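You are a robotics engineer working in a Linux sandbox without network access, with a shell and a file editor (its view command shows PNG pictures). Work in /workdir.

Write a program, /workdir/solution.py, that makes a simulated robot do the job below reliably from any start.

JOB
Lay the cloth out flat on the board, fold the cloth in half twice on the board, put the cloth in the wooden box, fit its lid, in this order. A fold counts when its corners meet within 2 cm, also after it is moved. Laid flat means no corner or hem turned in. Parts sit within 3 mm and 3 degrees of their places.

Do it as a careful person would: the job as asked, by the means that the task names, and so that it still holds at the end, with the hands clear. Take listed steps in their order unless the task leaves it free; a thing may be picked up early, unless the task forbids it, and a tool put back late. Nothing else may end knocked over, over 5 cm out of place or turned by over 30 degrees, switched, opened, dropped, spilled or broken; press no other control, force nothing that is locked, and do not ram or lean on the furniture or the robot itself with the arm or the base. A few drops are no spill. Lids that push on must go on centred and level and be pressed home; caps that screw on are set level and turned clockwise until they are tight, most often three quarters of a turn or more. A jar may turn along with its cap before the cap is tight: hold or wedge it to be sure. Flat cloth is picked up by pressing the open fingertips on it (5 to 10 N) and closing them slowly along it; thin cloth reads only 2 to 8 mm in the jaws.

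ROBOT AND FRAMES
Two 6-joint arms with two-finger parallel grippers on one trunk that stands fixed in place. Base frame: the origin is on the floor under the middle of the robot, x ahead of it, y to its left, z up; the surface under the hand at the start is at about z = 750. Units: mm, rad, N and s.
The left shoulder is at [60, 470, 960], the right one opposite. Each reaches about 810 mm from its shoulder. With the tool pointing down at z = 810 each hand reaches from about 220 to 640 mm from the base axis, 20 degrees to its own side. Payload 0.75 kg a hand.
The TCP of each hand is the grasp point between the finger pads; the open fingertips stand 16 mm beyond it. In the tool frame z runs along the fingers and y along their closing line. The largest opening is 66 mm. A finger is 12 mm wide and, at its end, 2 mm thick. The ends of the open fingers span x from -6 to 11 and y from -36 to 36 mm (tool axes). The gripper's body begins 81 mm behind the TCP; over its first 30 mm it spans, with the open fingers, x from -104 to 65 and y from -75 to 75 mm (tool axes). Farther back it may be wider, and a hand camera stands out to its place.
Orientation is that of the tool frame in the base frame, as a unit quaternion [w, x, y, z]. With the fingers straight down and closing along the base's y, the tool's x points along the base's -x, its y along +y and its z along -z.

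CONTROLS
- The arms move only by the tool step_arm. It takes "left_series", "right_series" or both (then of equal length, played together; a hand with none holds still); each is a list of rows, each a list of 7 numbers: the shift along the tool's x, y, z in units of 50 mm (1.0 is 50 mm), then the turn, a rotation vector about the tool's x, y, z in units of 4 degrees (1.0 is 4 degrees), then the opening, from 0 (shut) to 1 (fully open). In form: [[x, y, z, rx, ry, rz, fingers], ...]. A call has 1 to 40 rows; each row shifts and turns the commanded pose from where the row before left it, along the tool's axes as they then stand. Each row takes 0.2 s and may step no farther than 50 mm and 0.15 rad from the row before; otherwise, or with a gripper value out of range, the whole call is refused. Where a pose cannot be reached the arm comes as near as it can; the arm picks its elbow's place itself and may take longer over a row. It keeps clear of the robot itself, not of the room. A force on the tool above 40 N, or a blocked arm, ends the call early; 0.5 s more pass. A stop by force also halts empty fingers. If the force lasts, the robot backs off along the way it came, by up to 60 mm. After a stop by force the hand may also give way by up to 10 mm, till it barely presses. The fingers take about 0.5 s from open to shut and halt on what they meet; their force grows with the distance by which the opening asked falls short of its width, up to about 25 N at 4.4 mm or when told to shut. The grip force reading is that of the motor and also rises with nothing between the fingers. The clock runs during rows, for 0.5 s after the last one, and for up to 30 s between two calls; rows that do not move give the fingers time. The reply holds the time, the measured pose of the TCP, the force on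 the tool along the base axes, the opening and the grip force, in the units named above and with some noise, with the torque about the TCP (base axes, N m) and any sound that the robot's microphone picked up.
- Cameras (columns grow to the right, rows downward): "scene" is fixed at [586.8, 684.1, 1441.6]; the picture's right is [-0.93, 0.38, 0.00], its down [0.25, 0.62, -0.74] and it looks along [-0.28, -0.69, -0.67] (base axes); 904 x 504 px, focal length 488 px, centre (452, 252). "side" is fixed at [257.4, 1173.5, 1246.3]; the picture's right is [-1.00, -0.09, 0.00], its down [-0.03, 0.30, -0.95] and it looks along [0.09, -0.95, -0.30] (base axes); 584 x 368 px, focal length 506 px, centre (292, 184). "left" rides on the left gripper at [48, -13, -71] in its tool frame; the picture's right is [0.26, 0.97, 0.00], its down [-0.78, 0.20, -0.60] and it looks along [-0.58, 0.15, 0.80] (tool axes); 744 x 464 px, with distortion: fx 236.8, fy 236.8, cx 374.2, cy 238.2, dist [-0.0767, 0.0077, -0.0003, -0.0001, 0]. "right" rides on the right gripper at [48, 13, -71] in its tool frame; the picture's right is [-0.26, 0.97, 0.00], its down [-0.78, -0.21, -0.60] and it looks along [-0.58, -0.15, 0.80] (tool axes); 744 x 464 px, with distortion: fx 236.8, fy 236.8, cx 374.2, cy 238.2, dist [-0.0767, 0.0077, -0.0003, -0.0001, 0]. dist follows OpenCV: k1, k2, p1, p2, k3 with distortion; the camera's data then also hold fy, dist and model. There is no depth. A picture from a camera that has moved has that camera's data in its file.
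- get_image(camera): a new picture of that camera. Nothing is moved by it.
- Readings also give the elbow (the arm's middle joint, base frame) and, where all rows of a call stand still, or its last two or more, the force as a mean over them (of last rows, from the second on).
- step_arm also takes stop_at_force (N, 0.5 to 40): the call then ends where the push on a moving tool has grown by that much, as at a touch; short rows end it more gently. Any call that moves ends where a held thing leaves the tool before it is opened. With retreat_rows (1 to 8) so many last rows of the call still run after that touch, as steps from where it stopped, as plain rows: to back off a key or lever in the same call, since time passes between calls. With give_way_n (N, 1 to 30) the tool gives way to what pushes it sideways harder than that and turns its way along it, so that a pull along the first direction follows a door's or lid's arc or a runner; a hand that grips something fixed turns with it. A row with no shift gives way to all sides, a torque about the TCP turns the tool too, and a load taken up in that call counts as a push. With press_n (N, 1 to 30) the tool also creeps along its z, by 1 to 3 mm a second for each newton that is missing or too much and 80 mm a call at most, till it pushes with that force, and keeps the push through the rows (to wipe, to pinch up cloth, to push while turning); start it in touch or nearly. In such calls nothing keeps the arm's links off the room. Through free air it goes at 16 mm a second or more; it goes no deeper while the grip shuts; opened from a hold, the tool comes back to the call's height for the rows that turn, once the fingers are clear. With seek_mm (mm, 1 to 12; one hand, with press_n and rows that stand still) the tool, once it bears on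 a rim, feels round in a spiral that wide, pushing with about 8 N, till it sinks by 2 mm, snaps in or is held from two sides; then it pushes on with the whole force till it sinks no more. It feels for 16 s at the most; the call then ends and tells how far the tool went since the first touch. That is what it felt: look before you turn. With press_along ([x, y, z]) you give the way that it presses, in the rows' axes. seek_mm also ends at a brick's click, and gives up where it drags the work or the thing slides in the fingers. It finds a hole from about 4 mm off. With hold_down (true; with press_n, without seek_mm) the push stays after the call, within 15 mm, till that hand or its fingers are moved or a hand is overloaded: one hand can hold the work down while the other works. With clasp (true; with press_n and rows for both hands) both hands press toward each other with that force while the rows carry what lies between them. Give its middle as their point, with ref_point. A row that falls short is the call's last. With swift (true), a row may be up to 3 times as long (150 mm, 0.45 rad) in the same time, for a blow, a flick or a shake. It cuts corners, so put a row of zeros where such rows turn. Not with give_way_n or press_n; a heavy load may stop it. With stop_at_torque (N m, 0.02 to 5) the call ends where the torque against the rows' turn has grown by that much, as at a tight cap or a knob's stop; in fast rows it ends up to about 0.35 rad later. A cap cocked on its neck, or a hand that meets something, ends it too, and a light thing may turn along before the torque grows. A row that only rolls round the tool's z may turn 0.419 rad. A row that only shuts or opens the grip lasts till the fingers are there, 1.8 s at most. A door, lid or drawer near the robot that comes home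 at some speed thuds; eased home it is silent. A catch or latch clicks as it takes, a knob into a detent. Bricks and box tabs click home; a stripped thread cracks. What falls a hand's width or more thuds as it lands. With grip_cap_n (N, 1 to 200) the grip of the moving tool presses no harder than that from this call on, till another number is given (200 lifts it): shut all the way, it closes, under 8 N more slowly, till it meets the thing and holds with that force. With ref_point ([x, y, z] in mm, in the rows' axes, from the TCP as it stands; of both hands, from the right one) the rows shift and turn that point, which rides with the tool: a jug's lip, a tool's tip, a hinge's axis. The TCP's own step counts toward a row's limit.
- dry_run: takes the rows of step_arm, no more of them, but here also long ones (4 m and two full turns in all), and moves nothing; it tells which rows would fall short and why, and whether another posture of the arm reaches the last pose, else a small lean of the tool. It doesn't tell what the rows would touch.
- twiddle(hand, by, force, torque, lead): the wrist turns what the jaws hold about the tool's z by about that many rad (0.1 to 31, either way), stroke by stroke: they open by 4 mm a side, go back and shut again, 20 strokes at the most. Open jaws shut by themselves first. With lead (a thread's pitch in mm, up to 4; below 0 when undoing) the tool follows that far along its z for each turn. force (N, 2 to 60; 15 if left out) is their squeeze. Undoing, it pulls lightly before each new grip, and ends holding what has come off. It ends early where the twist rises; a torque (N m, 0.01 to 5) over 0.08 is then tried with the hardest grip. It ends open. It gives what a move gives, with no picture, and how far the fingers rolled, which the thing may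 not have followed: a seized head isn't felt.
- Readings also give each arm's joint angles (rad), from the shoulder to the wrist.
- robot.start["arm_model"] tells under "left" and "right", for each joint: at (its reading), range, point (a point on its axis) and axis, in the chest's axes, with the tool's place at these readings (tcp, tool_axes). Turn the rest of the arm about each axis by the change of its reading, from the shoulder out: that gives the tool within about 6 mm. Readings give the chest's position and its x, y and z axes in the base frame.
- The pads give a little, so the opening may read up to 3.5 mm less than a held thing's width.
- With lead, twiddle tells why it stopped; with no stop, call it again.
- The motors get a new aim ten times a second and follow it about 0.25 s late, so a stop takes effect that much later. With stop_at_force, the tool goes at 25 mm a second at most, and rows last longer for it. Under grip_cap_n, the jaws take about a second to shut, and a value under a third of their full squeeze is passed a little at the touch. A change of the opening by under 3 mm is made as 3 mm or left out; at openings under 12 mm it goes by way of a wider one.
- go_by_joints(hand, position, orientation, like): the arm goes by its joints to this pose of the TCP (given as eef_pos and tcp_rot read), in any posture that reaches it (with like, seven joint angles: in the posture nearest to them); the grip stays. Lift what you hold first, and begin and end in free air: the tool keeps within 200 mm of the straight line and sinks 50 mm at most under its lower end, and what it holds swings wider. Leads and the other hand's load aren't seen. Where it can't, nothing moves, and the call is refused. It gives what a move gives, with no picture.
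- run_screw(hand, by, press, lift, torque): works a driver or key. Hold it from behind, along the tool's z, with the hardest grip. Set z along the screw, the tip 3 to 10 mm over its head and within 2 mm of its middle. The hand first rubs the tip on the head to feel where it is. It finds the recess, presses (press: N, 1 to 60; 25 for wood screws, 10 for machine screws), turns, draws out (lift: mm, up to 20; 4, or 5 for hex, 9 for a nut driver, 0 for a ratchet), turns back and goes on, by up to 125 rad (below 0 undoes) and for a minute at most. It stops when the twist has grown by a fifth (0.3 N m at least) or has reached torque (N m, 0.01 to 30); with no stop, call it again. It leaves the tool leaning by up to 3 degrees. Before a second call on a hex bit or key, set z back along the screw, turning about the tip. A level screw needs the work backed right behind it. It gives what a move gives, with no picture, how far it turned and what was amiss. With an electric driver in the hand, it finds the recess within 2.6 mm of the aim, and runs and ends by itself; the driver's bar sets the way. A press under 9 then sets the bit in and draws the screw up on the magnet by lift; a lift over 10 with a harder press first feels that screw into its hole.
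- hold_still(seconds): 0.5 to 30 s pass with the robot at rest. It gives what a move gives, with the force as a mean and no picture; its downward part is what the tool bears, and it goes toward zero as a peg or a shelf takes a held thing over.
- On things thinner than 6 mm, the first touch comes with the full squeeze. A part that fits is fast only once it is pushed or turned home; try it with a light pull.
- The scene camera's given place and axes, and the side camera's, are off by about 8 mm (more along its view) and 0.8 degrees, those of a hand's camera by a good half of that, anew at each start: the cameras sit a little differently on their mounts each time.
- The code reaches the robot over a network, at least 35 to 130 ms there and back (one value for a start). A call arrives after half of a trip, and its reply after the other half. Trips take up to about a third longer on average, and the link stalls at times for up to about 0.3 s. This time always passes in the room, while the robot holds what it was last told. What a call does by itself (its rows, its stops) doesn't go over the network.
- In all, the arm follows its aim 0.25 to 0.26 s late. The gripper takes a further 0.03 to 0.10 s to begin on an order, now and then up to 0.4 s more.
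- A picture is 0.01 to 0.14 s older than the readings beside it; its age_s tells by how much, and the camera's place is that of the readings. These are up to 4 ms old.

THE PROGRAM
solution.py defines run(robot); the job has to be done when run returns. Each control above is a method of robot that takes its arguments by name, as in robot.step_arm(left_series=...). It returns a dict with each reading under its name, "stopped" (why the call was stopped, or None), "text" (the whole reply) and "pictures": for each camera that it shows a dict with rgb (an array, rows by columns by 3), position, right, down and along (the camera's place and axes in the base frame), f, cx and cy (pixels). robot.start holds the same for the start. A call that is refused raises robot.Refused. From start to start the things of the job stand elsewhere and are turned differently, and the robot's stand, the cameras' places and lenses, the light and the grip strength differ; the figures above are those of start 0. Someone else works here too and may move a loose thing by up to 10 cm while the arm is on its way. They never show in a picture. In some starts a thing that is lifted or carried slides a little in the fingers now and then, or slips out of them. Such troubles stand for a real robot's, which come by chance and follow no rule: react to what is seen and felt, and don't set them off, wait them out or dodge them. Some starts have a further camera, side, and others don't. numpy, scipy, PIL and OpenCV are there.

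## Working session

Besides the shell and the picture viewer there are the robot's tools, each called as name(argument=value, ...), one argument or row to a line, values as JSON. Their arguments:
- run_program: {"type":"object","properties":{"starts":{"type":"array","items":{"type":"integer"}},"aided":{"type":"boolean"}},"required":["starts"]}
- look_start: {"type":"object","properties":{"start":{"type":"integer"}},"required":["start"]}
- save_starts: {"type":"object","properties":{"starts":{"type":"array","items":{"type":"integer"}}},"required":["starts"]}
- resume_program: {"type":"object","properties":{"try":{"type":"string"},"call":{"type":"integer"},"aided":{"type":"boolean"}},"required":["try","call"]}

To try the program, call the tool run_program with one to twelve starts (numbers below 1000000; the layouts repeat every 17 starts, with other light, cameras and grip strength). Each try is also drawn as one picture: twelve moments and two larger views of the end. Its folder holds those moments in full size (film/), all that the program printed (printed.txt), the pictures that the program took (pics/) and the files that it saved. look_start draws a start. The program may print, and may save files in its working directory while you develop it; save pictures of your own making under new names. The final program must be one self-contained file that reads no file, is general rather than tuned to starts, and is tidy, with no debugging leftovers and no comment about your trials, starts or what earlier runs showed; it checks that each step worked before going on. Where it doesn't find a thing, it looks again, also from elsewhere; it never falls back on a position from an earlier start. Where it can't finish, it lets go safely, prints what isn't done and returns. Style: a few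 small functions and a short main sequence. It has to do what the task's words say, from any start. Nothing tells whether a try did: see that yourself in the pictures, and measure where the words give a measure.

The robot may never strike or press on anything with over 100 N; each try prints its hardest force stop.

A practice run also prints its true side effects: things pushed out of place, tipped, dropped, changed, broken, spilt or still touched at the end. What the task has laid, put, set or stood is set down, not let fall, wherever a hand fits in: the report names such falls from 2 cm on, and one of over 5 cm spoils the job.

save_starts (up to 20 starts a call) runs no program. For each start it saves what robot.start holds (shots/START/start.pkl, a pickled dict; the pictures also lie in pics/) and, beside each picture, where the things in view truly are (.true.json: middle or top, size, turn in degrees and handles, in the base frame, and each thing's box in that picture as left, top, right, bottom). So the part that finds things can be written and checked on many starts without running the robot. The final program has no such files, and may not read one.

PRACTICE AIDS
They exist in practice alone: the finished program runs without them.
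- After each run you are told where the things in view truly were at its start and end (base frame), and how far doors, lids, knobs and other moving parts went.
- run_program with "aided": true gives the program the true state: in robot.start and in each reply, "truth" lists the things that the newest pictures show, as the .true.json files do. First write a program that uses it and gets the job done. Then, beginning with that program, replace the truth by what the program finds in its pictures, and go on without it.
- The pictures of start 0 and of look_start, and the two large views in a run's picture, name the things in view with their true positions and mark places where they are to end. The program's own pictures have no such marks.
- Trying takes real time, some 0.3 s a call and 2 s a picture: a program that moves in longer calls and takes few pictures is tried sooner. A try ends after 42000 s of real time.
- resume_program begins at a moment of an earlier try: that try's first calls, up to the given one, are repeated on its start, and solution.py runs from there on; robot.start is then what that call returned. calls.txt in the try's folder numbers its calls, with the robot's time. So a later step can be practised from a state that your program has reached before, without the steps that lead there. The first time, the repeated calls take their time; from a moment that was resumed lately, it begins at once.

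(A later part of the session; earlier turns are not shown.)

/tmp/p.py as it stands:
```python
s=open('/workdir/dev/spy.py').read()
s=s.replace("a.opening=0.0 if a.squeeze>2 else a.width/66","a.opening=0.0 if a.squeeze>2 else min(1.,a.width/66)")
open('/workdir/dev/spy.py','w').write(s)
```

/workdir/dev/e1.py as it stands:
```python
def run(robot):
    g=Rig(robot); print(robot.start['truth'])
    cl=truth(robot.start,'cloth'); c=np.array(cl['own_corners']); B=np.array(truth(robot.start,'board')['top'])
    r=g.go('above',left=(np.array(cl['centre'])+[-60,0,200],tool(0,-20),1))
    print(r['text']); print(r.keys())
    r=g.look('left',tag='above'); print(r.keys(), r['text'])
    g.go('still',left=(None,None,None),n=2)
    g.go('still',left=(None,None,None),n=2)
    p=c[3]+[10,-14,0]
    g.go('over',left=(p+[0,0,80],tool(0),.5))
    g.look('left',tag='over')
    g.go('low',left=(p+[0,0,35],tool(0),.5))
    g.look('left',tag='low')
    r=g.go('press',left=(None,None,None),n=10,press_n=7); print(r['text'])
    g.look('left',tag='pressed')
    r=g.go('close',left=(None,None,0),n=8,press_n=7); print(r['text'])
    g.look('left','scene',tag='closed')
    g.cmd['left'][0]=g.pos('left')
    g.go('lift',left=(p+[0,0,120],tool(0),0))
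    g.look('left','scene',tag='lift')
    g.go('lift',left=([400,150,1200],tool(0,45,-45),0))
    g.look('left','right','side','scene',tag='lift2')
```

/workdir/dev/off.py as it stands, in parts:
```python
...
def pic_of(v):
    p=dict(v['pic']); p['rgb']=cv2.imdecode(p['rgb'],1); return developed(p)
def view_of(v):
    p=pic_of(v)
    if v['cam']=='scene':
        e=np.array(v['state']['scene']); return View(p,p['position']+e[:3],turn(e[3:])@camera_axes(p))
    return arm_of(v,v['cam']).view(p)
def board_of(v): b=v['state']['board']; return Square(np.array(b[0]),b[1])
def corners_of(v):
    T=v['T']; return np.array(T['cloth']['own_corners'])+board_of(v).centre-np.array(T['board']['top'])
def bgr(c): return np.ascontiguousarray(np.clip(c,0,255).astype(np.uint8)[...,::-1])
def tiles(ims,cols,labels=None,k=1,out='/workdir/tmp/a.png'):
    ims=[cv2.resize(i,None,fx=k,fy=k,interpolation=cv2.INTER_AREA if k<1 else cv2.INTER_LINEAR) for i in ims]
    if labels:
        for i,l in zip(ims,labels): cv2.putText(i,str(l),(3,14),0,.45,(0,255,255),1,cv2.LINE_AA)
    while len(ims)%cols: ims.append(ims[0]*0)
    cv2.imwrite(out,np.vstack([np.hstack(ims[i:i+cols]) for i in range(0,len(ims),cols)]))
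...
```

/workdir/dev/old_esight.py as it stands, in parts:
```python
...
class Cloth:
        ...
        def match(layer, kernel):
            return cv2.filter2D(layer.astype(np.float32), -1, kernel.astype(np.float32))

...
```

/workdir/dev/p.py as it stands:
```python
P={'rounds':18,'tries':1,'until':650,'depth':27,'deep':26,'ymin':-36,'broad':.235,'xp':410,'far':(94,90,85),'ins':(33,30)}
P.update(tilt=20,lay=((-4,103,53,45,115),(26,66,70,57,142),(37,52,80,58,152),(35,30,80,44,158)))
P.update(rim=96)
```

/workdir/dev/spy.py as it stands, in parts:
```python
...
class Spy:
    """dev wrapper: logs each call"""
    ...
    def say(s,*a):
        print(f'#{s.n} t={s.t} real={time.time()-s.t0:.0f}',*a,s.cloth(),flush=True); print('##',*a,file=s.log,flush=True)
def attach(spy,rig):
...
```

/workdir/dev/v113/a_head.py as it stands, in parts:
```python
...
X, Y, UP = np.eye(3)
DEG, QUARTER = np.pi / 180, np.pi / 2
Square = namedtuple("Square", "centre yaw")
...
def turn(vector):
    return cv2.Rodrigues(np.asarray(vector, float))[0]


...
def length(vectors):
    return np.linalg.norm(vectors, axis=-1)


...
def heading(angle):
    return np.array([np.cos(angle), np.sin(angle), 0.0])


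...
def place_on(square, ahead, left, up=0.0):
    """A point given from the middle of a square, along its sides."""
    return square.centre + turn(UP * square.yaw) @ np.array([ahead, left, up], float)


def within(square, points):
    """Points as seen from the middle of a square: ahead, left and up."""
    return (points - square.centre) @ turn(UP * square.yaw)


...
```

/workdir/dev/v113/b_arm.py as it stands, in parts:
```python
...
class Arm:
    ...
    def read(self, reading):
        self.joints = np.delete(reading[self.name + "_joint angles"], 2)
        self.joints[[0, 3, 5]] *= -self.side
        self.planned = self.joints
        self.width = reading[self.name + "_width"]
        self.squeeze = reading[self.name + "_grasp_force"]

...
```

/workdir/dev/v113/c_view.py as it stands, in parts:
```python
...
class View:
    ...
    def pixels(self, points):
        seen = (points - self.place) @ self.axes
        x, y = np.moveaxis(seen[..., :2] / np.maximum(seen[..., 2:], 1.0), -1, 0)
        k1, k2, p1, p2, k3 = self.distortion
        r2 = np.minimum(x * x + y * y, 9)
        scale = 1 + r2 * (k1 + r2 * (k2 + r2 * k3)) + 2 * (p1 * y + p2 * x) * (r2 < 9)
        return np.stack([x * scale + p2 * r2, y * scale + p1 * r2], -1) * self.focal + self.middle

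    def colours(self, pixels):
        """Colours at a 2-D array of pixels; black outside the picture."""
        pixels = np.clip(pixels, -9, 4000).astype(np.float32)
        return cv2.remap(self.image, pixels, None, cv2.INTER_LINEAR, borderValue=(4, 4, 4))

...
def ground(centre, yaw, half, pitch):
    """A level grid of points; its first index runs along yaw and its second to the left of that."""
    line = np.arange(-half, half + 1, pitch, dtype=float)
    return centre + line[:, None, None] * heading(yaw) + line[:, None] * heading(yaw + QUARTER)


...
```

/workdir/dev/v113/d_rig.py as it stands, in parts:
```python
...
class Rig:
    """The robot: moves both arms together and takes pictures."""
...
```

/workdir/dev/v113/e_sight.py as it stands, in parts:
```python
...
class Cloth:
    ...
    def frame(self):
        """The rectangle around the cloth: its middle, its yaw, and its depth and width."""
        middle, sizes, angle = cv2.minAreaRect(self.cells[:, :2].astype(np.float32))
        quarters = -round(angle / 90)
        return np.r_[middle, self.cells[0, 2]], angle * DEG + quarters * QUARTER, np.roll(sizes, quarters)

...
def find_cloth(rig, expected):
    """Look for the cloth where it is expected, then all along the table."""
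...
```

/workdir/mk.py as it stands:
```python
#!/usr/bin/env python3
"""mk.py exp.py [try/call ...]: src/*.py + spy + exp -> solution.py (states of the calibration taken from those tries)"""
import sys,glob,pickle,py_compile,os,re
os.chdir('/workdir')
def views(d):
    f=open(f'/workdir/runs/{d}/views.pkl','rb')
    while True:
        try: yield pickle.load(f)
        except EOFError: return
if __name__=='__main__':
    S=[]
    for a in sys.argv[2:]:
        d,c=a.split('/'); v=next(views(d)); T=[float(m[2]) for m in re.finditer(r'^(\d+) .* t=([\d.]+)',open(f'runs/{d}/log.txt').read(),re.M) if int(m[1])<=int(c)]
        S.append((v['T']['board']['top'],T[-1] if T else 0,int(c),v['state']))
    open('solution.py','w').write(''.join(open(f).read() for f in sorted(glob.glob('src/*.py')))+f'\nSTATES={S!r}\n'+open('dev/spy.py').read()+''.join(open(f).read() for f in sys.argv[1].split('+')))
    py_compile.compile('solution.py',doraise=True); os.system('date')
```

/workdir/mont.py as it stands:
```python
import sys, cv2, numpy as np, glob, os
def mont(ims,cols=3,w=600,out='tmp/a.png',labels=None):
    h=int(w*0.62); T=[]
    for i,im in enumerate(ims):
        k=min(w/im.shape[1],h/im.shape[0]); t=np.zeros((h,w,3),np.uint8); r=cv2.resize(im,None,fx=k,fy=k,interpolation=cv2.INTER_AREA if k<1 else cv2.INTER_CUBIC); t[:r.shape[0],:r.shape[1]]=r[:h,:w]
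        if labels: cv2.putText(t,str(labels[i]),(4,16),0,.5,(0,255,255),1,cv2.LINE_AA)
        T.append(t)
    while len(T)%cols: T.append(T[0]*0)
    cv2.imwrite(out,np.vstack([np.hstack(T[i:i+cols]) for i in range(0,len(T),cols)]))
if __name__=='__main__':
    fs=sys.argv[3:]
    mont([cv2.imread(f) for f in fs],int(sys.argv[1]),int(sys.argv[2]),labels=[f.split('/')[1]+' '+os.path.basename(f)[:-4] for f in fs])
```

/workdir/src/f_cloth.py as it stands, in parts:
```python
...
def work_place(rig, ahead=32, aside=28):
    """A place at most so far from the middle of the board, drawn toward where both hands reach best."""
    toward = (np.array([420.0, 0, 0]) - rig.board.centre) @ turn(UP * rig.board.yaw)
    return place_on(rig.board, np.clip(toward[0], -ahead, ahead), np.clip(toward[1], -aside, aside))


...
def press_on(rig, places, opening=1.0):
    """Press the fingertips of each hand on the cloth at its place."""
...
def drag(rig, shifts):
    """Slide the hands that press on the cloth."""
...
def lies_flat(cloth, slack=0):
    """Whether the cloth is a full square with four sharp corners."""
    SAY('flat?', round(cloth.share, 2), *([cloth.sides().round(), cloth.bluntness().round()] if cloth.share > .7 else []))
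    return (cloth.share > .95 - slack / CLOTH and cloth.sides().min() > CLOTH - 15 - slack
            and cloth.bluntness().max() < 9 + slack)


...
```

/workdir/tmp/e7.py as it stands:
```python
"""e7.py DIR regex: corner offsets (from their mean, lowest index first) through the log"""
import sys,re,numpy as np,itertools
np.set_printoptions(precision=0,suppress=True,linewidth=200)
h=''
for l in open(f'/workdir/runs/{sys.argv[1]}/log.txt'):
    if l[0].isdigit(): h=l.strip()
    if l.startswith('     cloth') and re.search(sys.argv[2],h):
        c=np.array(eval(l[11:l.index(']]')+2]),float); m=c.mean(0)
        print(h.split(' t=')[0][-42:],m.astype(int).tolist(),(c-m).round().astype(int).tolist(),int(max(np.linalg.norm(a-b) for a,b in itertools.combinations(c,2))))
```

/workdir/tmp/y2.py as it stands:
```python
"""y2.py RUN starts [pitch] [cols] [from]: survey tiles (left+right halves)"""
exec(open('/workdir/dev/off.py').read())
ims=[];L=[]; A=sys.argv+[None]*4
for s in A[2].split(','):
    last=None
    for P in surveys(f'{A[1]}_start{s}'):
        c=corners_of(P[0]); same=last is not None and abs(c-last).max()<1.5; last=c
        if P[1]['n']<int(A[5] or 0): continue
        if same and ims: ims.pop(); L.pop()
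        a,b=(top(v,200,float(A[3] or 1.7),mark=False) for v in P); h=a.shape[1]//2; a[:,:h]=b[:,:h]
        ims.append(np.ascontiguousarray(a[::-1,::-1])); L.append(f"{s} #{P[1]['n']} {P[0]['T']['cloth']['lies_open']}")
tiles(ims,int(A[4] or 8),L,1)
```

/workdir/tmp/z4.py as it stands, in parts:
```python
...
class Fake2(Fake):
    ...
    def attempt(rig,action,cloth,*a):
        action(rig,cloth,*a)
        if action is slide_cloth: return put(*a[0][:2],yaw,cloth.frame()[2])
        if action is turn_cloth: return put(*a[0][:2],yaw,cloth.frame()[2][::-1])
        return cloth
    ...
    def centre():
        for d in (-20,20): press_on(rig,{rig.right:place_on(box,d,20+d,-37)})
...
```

View /workdir/tmp/a.png

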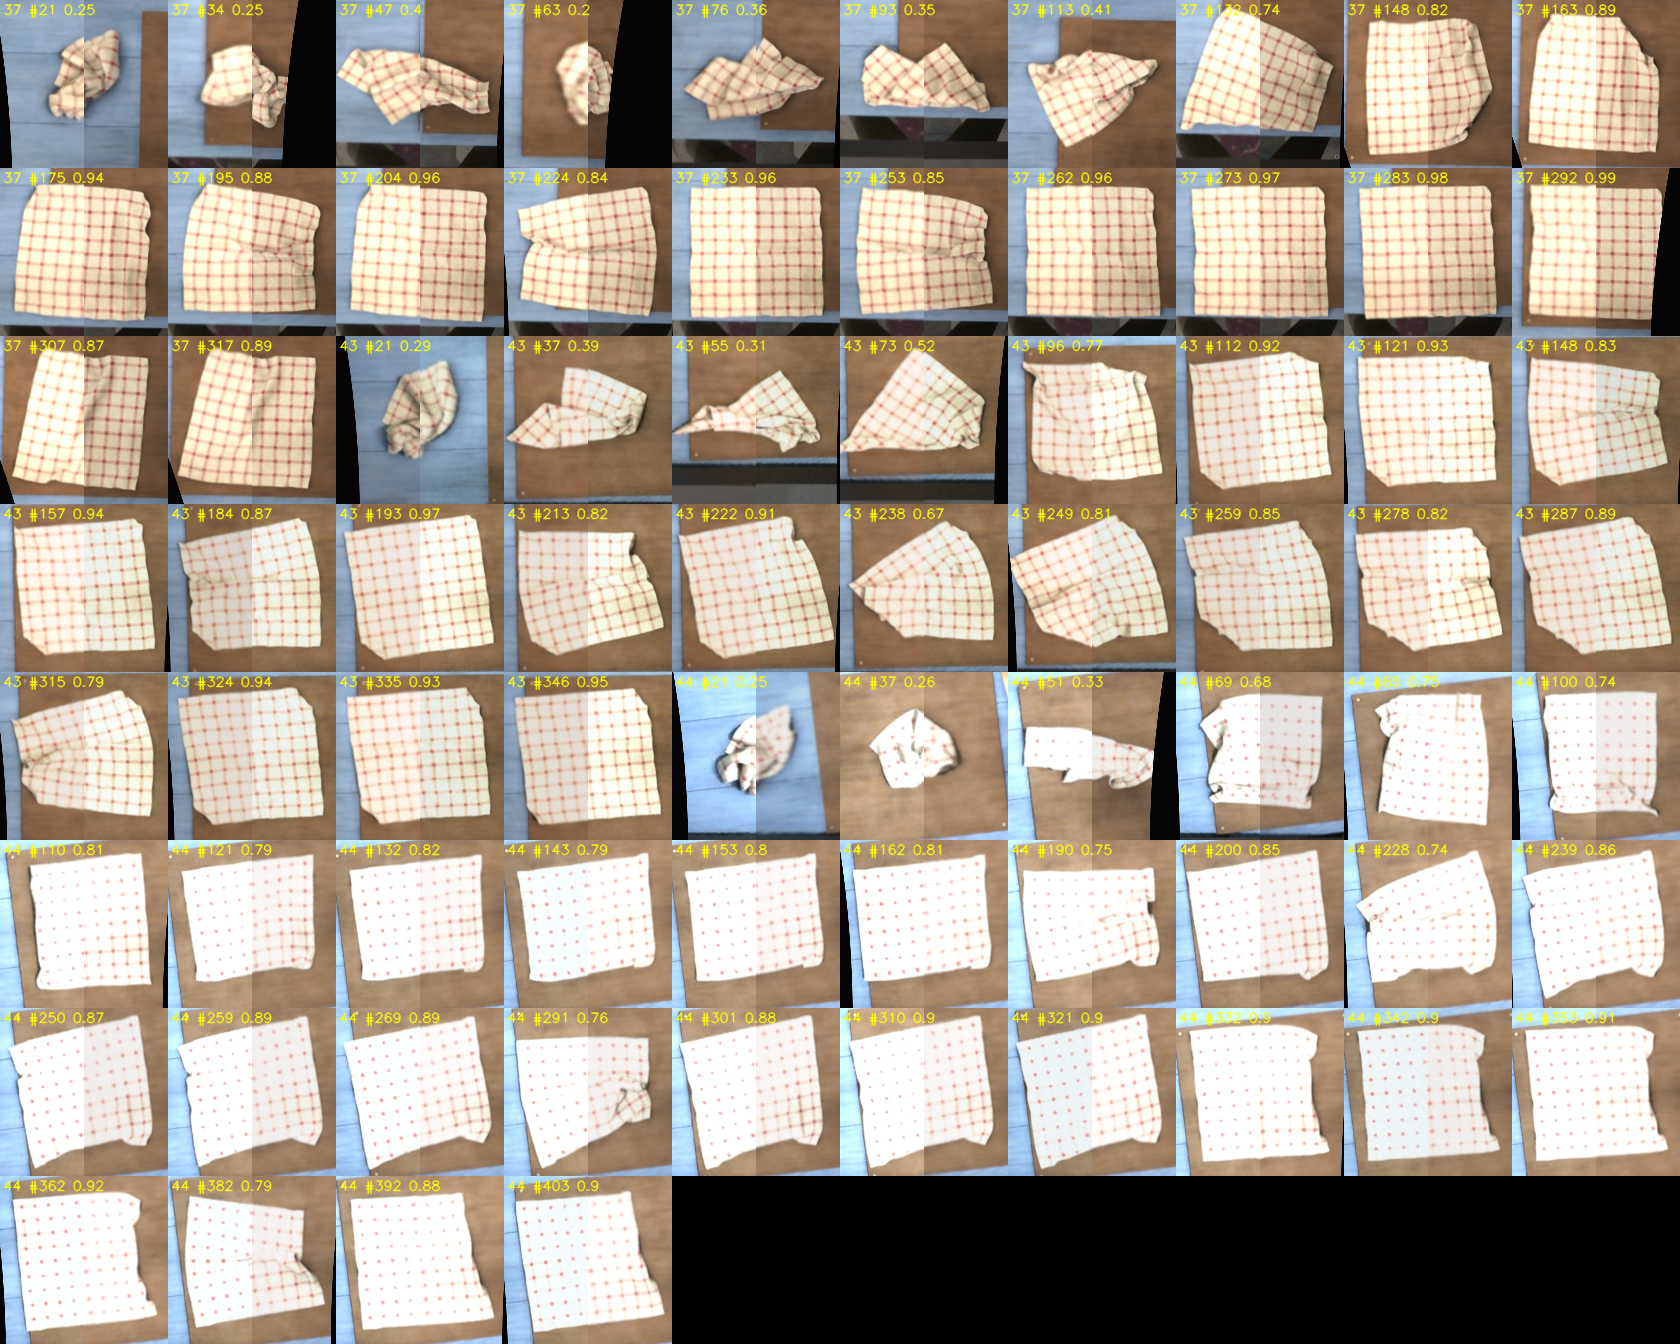

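```bash
cd /workdir && cat > tmp/k3.py <<'E'
"""comb statistics"""
import re,glob,sys,numpy as np,collections
R=collections.defaultdict(list)
for f in sorted(glob.glob(f'/workdir/runs/{sys.argv[1]}_start*/printed.txt')):
    ev=[]
    for l in open(f):
        m=re.match(r'#(\d+) \S+ \S+ flat\? ([\d.]+) \[([-\d. ]+)\] \[([-\d. ]+)\] \[\[',l)
        if m: ev.append(('f',int(m[1]),float(m[2]),np.array(m[3].split(),float),np.array(m[4].split(),float))); continue
        m=re.match(r'#(\d+) \S+ \S+ DO comb (\w) \[([-\d ]+)\]',l)
        if m: ev.append(('c',int(m[1]),m[2],list(map(int,m[3].split())))); continue
        m=re.match(r'#(\d+) \S+ \S+ bit ([\d.]+) ([\d.]+)',l)
        if m: ev.append(('b',int(m[1]),float(m[2]),float(m[3])))
    for i,e in enumerate(ev):
        if e[0]=='c':
            b=[x for x in ev[:i] if x[0]=='f']; a=[x for x in ev[i:] if x[0]=='f' and x[1]<e[1]+40]; bits=[x for x in ev[i:i+3] if x[0]=='b']
            if not b or not a: continue
            a=a[min(1,len(a)-1)]; b=b[-1]
            for k,end in enumerate(e[3]):
                c={('r',1):3,('r',-1):2,('l',1):0,('l',-1):1}[e[2],end]; side=3 if e[2]=='r' else 1; o=0 if end>0 else 2
                if b[4][c]>9: R[e[2],end].append(f"{f.split('/')[-2].replace('_start','/')}#{e[1]}:{b[4][c]:.0f}>{a[4][c]:.0f}"+(f"(g{bits[k][3]:.0f})" if k<len(bits) and bits[k][3]>3 else '' if k<len(bits) else '(x)'))
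for k in R: print(k,' '.join(R[k]))
E
python tmp/k3.py '1[01][0367]'
```

```text
('r', 1) 107/10#109:14>5 110/13#202:20>8 110/14#95:15>8 110/7#94:13>3 113/23#165:12>8 113/24#128:11>7 113/25#109:13>9 116/35#348:11>3 116/37#180:19>9 116/37#238:11>13 116/43#198:13>4 116/43#264:13>22(g27) 116/44#367:16>2 116/46#56:18>3
('l', -1) 107/12#117:20>19 107/12#177:19>18(g24) 107/14#111:11>7 107/5#118:12>4 110/13#321:16>10 110/16#149:13>1 113/24#165:10>7 113/25#156:10>8 116/42#96:14>15 116/42#137:15>15(g22) 116/43#162:23>30(g27) 116/43#227:31>27 116/43#292:37>24 116/45#192:14>6 116/47#164:38>5
('r', -1) 107/12#234:23>6 107/15#110:13>7 107/5#83:10>5 110/13#112:23>19 110/13#141:19>21 110/16#109:12>5 113/19#146:11>9 113/19#238:10>9 113/24#128:10>3 113/24#363:11>10 113/25#109:25>3 116/42#220:17>6 116/44#167:13>19 116/44#274:13>11(x)
('l', 1) 107/8#211:14>7 110/16#149:20>1 116/37#209:13>7 116/40#93:16>3(g32)
```

```bash
cd /workdir && cat > tmp/k4.py <<'E'
"""k4.py RUN starts: comb bite pictures"""
exec(open('/workdir/dev/off.py').read())
ims=[];L=[]
for s in sys.argv[2].split(','):
    for v in mk.views(f'{sys.argv[1]}_start{s}'):
        if 'comb_hem' in v['where']:
            ims.append(bgr(pic_of(v)['rgb'][0:400,100:640])); L.append(f"{s} {v['cam']}{v['n']} {v['w'][v['cam']]}")
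tiles(ims[:15],5,L[:15],.66)
E
python tmp/k4.py 116 43,37
```

```text
(no output)
```

View /workdir/tmp/a.png

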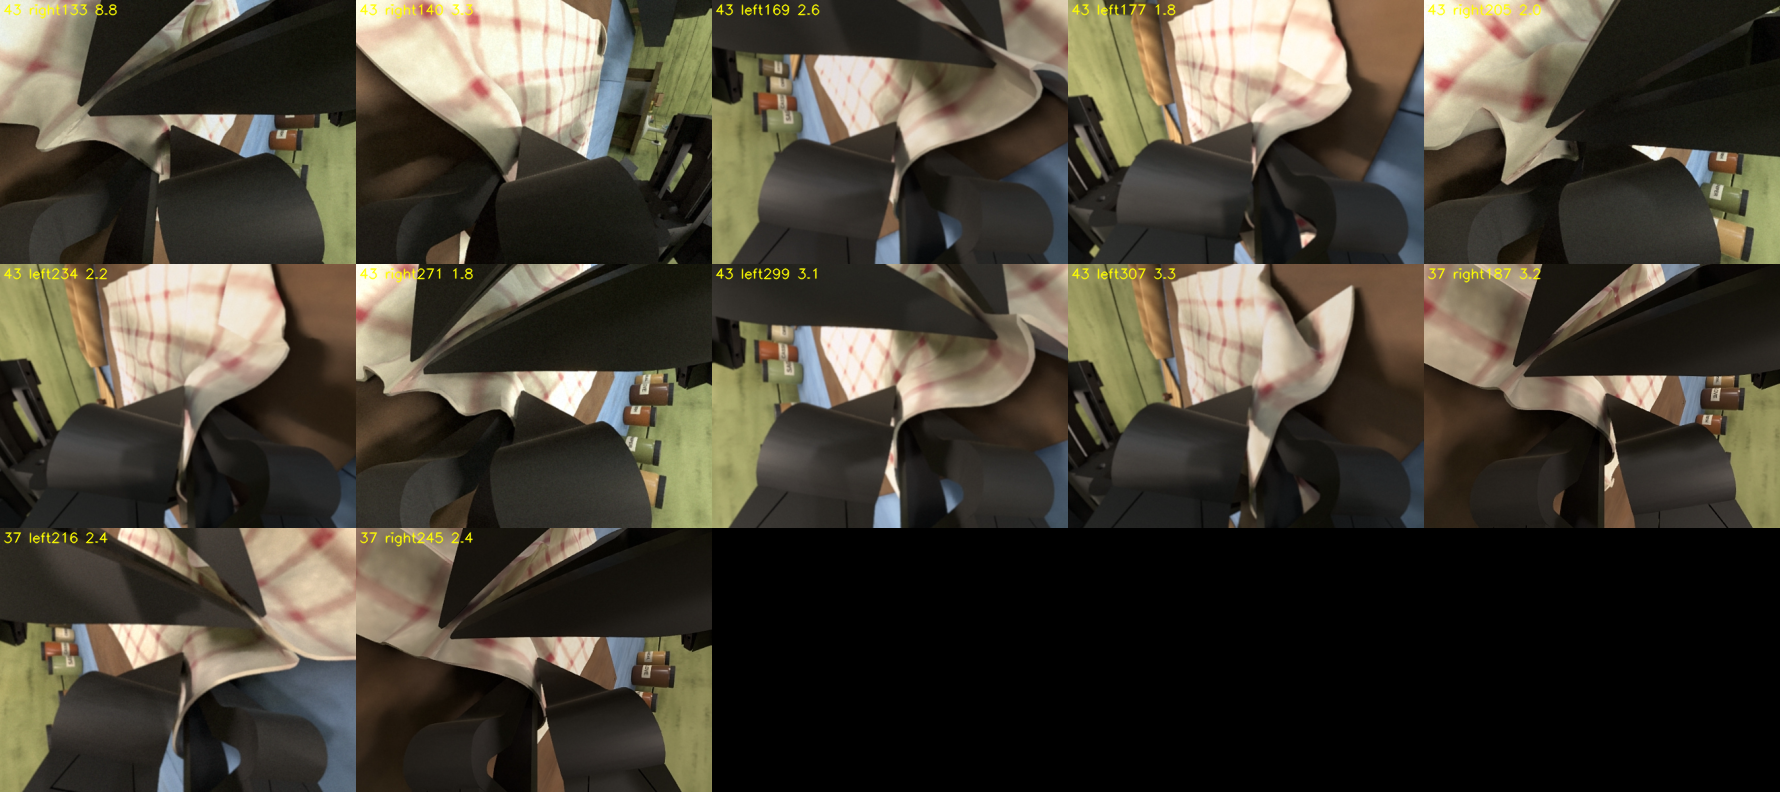

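```bash
cd /workdir && cat > dev/e42.py <<'E'
def run(robot):
    spy=Spy(robot); rig=attach(spy,Rig(spy))
    try:
        cloth=find_cloth(rig,work_place(rig)); lies_flat(cloth)
        def slide(rig,cloth,y):
            start=Square(*cloth.frame()[:2]); now=within(rig.board,start.centre)[1]; arm=rig.left if y>now else rig.right
            press_on(rig,{arm:place_on(start,0,arm.side*70)}); drag(rig,{arm:heading(rig.board.yaw+QUARTER)*(y-now)})
        for y in (-70,160,0):
            cloth=attempt(rig,slide,cloth,y)
    except Exception: import traceback; spy.say(traceback.format_exc()[-700:])
    print(' '*3000)
E
./mk.py dev/p.py+dev/e42.py 116_start44/110
```

```text
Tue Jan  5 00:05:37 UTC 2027
```

resume_program(
  try="116_start44",
  call=110,
  aided=true,
)

```text
start 44: the program ran to its end; ended at 302 s after 34 calls; force stops 0; side effects: none; picture: runs/117_start44/film.png
truly, at the start (base frame, mm): cloth middle [356.0, 313.0, 760.0], its own corners [[331.0, 371.0, 743.0], [261.0, 323.0, 746.0], [468.0, 276.0, 739.0], [366.0, 385.0, 744.0]], 25% lying open; board top [402.0, -34.0, 744.0], turned -83.0 degrees; cloth box top [355.0, -392.0, 744.0], turned -83.0 degrees; wooden lid middle [625.0, -348.0, 760.0], turned -75.0 degrees; wooden box middle [355.0, -392.0, 761.0], turned -83.0 degrees
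truly, at the end (base frame, mm): cloth middle [419.0, -4.0, 746.0], its own corners [[583.0, 141.0, 745.0], [304.0, 118.0, 756.0], [252.0, -149.0, 750.0], [566.0, -168.0, 745.0]], 97% lying open; board top [402.0, -34.0, 744.0], turned -83.0 degrees; cloth box top [355.0, -392.0, 744.0], turned -83.0 degrees; wooden lid middle [625.0, -348.0, 760.0], turned -75.0 degrees
```

```bash
cd /workdir; ./pt 117 flat | cut -c1-100; python tmp/y2.py 117 44 1.1 4
```

```text
#116 flat? 0.83 [267. 302. 267. 315] [3. 5. 1. 3] [[545,104,746],[302,122,757],[267,-144,749],[580,-
#124 flat? 0.87 [279. 305. 268. 319] [4. 5. 1. 4] [[567,28,748],[313,30,760],[284,-244,750],[599,-21
#136 flat? 0.82 [265. 308. 256. 311] [ 9. 12. 1. 4] [[543,182,745],[305,234,750],[232,-18,751],[542,
#144 flat? 0.98 [311. 313. 300. 317] [ 1. 24. 1. 2] [[583,141,745],[304,118,756],[252,-149,750],[566
l111 l115 r116 l123 r124 l132 r133 l135 r136 l143 r144 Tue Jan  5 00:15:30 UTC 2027
```

View /workdir/tmp/a.png

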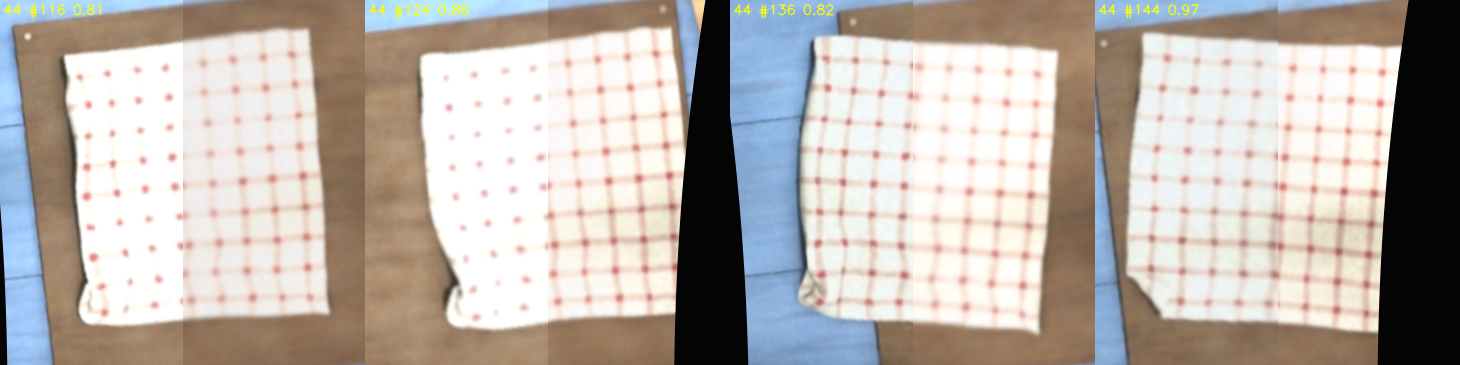

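```bash
cd /workdir; ./lg 116_start42 372 380 | grep -v "go_by\|pic " | cut -c1-150 | tail -14; cat tmp/e1.py | head -12; python tmp/e7.py 116_start46 'pick_up|stow|second_fold/(carry_over|let_slip|press_on)' | tail -42 | cut -c1-170
```

```text
380 __exit__/recovering/let_go/grip t=785.5 
 l [480.8 179.7 769.6] e=[-0.2 -1.8 4.3] F=[-6.3, 1.4, 7.0] w=64.9 g=0.1 lean=-0 tilt=54.4 face=-177
 r [480.2 86.9 777.6] e=[-1. -1.5 -2.8] F=[3.9, 4.5, -0.3] w=65.6 g=0.1 lean=38 tilt=-8.2 face=95
## Traceback (most recent call last):
 File "solution.py", line 1595, in run
 try: main(rig)
 ~~~~^^^^^
 File "solution.py", line 1500, in main
 close_box(rig, pack_cloth(rig))
 ~~~~~~~~~~^^^^^
 File "solution.py", line 1487, in pack_cloth
 raise Trouble("the cloth could not be folded and put away")
<run_path>.Trouble: the cloth could not be folded and put away

"""e1.py RUN starts where [max] : Edge pictures (last overhang look, at edge, gripped) per attempt"""
exec(open('/workdir/dev/off.py').read())
ims=[];L=[]
for s in sys.argv[2].split(','):
    V=[v for v in mk.views(f'{sys.argv[1]}_start{s}') if sys.argv[3] in v['where'] and 'take/' in v['where']]; k=0
    for i,v in enumerate(V):
        if 'both' in v['where'] and k<int(sys.argv[4]):
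            k+=1
            for u in V[i-1:i+2]:
                im=bgr(pic_of(u)['rgb'][40:340,230:560]); im=np.ascontiguousarray(np.rot90(im,1 if 'pick' in sys.argv[3] else -1)); ims.append(im); L.append(f"{s} #{u['n']} {u['w']['left']}")
            B=board_of(v); c=within(B,corners_of(v))-[0,210,0]; t=within(B,arm_of(v,'left').pose()[0])-[0,210,0]; c2=within(B,corners_of(V[i+1]))-[0,210,0]; m=length(c-t)<90; o=np.argsort(c[m][:,2])
            print(s,v['n'],V[i+1]['w']['left'],(c[m]-t*X)[o].round().astype(int).tolist(),'->',(c2[m]-t*X)[o].round().astype(int).tolist())
joints second_fold/carry_over/carry/anchor [434, 135, 758] [[-151, -2, 18], [142, 5, -18], [153, -7, -14], [-144, 3, 14]] 305
455  second_fold/carry_over/carry [473, 139, 799] [[-49, 9, 56], [46, -3, -58], [57, -14, -54], [-55, 8, 57]] 159
457  second_fold/carry_over/carry [506, 122, 780] [[-16, -7, 36], [12, 14, -40], [24, 3, -36], [-20, -9, 39]] 88
458  second_fold/carry_over/carry [518, 123, 763] [[-5, -6, 18], [1, 13, -22], [13, 2, -18], [-8, -8, 22]] 50
461  second_fold/let_slip [521, 125, 759] [[-2, -4, 14], [-3, 12, -18], [8, 0, -16], [-4, -8, 20]] 42
465  second_fold/let_slip [523, 123, 762] [[-1, 0, 11], [-5, 14, -21], [6, 3, -18], [-1, -16, 28]] 57
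466  second_fold/let_slip [528, 128, 747] [[-3, 0, -6], [-9, 8, -7], [2, -2, -7], [11, -6, 19]] 35
469  second_fold/press_on [529, 129, 745] [[0, -1, -3], [-10, 8, -4], [2, -3, -4], [8, -3, 12]] 26
470  second_fold/press_on/press [532, 127, 743] [[1, 0, -2], [-11, 6, -2], [2, -4, -2], [7, -3, 8]] 22
494  pick_up/press_on [534, 127, 743] [[4, 0, -1], [-12, 7, -2], [0, -4, -2], [9, -4, 6]] 25
495  pick_up/press_on/press [537, 123, 743] [[4, -2, -2], [-13, 8, -2], [-1, -2, -2], [10, -6, 7]] 28
496  pick_up/drag/press [432, 121, 743] [[4, -1, -2], [-14, 8, -2], [0, -2, -2], [10, -5, 7]] 27
497  pick_up/drag/press [409, 119, 743] [[4, -2, -2], [-13, 8, -2], [0, -2, -2], [10, -4, 7]] 27
498 go_by_joints pick_up/park/anchor [409, 119, 743] [[4, -2, -2], [-14, 8, -2], [0, -2, -2], [10, -4, 6]] 27
499  pick_up/park [409, 120, 743] [[4, -1, -2], [-14, 7, -2], [-2, -2, -2], [10, -4, 6]] 27
500  pick_up/take_layers/press_on [416, 117, 743] [[22, -16, -2], [-20, 11, -2], [-8, 1, -2], [6, 4, 6]] 49
501  pick_up/take_layers/press_on/press [417, 119, 743] [[22, -16, -2], [-20, 10, -2], [-8, 1, -2], [6, 4, 6]] 50
ck_up/take_layers/take/<lambda>/drag/press [425, 142, 744] [[22, -16, -4], [-21, 11, 3], [-8, 1, -4], [6, 5, 4]] 51
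ck_up/take_layers/take/<lambda>/drag/press [425, 142, 745] [[22, -16, -4], [-21, 10, 3], [-8, 1, -3], [6, 4, 4]] 50
511  pick_up/take_layers/take [423, 133, 769] [[25, -11, -8], [-20, 12, -1], [-7, -1, -5], [3, -1, 15]] 51
12  pick_up/take_layers/take/shut_on_cloth [422, 132, 770] [[26, -9, -10], [-20, 13, 0], [-7, 0, -5], [2, -3, 15]] 51
514 go_by_joints pick_up/park/anchor [422, 132, 770] [[26, -10, -9], [-20, 12, 0], [-7, 0, -5], [2, -4, 15]] 51
515  pick_up/park [422, 132, 769] [[25, -9, -12], [-20, 12, 0], [-6, 0, -4], [2, -4, 16]] 51
516  pick_up/carry [362, 55, 1008] [[25, -13, -7], [-12, 18, -1], [-3, 2, -5], [-9, -8, 12]] 48
517  pick_up/carry [405, 12, 1011] [[14, -23, 1], [-1, 23, -4], [0, 3, -5], [-12, -2, 9]] 48
518  pick_up [405, 12, 1011] [[14, -24, 1], [-2, 23, -4], [0, 3, -6], [-13, -2, 8]] 49
522  pick_up [405, 12, 1012] [[14, -24, 1], [-2, 23, -4], [0, 3, -6], [-13, -2, 9]] 49
526  pick_up/shut_on_cloth [404, 12, 1012] [[7, -26, 3], [1, 24, -5], [3, 4, -7], [-10, -2, 8]] 50
528  pick_up [406, 12, 1012] [[4, -25, 5], [8, 22, -6], [2, 4, -7], [-16, -1, 8]] 48
529  pick_up/park [406, 12, 1012] [[4, -25, 5], [8, 22, -6], [2, 4, -7], [-16, -1, 8]] 48
530  stow/carry [282, -489, 1026] [[19, -12, 12], [-8, 19, -12], [0, 4, -8], [-11, -12, 8]] 47
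533  stow/carry [378, -372, 801] [[20, -9, 11], [-10, 11, -19], [-2, -3, -8], [-8, 1, 15]] 47
534  stow/let_slip [377, -372, 799] [[20, -9, 11], [-10, 11, -19], [-2, -3, -8], [-8, 1, 15]] 47
537  stow/let_slip [375, -375, 802] [[20, -8, 6], [-4, 11, -14], [-2, -3, -5], [-14, 1, 13]] 35
538  stow/let_slip [402, -352, 744] [[20, -8, -4], [-16, 7, -4], [-1, -2, -2], [-3, 4, 9]] 39
```

```bash
cd /workdir && cat > tmp/k5.py <<'E'
"""k5.py RUN starts regex [cols] [k] [max]: pictures whose 'where' matches"""
exec(open('/workdir/dev/off.py').read()); import re
ims=[];L=[]; A=sys.argv+[None]*4
for s in A[2].split(','):
    for v in mk.views(f'{A[1]}_start{s}'):
        if re.search(A[3],v['cam']+':'+v['where']) and v['cam']!='scene':
            ims.append(bgr(pic_of(v)['rgb'][0:330,150:600])); L.append(f"{s} {v['cam'][0]}{v['n']} {v['w'][v['cam']]}")
n=int(A[6] or 15); tiles(ims[:n],int(A[4] or 5),L[:n],float(A[5] or .8))
E
python tmp/k5.py 116 36 'pick_up' 5 .8 15
```

```text
(no output)
```

View /workdir/tmp/a.png

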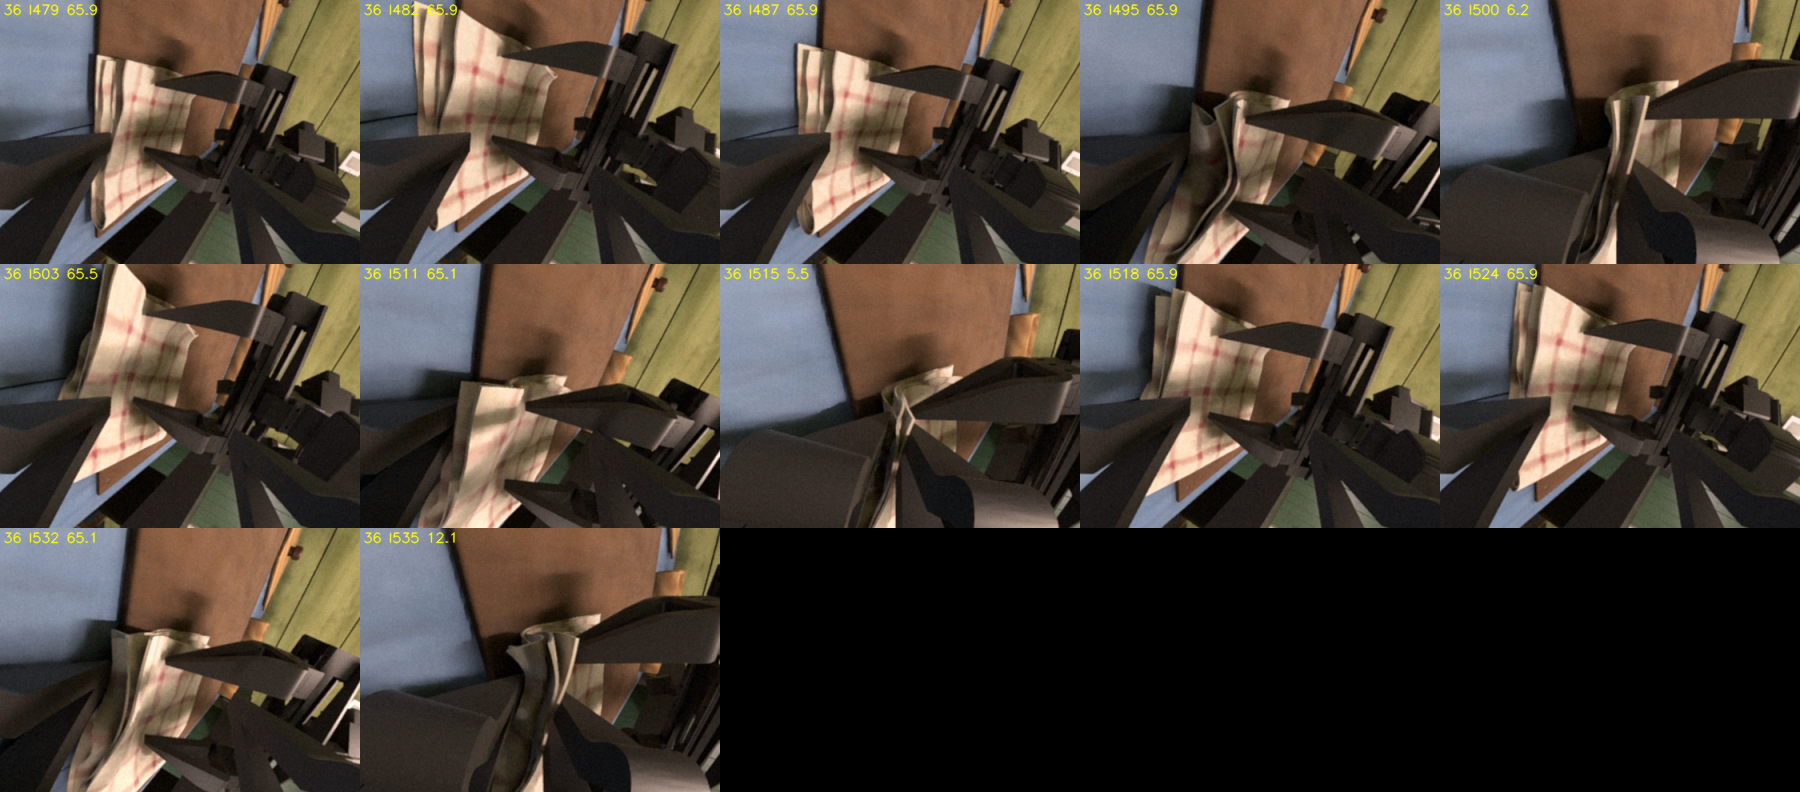

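```bash
cd /workdir && cat > tmp/k6.py <<'E'
"""k6.py RUN: rectified close-ups with true corners"""
exec(open('/workdir/dev/off.py').read()); import re
ims=[];L=[]
for d in sorted(glob.glob(f'runs/{sys.argv[1]}_start*')):
    for v in mk.views(d[5:]):
        if 'close_ups' in v['where']:
            V=view_of(v); B=board_of(v); c=corners_of(v); m=length((c-V.place)[:,:2])<120; cen=c[m].mean(0); cen[2]=B.centre[2]+5
            cen=cen+turn(UP*B.yaw)@np.array([-45,-45*(1 if v['cam']=='left' else -1),0]); S=Square(cen,B.yaw)
            im=bgr(V.colours(V.pixels(ground(cen,B.yaw,90,.7))))
            for p in within(S,c[m]): cv2.circle(im,(int((p[1]+90)/.7),int((p[0]+90)/.7)),2,(255,0,0),-1)
            ims.append(np.ascontiguousarray(im[::-1,::-1])); L.append(f"{d[-2:]} {v['n']} z{(c[m][:,2]-B.centre[2]).astype(int).tolist()}")
tiles(ims,7,L)
E
python tmp/k6.py 116; grep -n "does not reach" -B6 runs/116_start42/printed.txt | cut -c1-150 | tail -4;  ./lg 116_start42 369 379 | grep -v "go_by\|pic " | cut -c1-150 | tail -9
```

```text
88-#367 t=755.8 real=2379 held 30 -27 [[18, 1, -28], [17, -5, -26]] [[571, 209, 744], [278, 209, 774], [279, 203, 779], [566, 202, 756]] open=0.49 top
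89-#376 t=779.2 real=2497 lower [-6.  5.] [[522, 217, 744], [419, 215, 865], [419, 217, 857], [517, 210, 756]] open=0.29 top=865.0
90-#379 t=784.3 real=2516 TROUBLE [2.7, 65.6] [[522, 218, 743], [507, 206, 791], [500, 209, 787], [517, 211, 755]] open=0.25 top=791.0
91:the right hand does not reach [536.  94. 759.]
377 second_fold/carry_over/carry t=781.7 
 l [456.4 180.1 797.3] e=[-0.8 0.1 0.9] F=[-4.7, 1.8, 3.3] w=2.7 g=8.4 lean=-9 tilt=53.2 face=165
 r [458.6 86.5 813.5] e=[0.2 -0.5 3. ] F=[-10.3, -10.0, 2.5] w=3.1 g=2.1 lean=35 tilt=-4.1 face=96
378 second_fold/carry_over/carry t=783.0 
 l [478.9 180.2 766.6] e=[-2.2 -1.3 1.2] F=[-5.7, 1.2, 2.8] w=2.7 g=8.6 lean=-1 tilt=53.9 face=-178
 r [479.5 88.7 782.5] e=[-1.7 0.3 2.1] F=[-0.5, -1.3, 2.8] w=3.1 g=2.9 lean=38 tilt=-8.3 face=96
379 second_fold/grip t=784.3 
 r [480.2 86.9 777.6] e=[-1. -1.5 -2.8] F=[5.5, 4.6, 0.8] w=65.6 g=0.1 lean=38 tilt=-8.2 face=95
## TROUBLE [2.7, 65.6]
```

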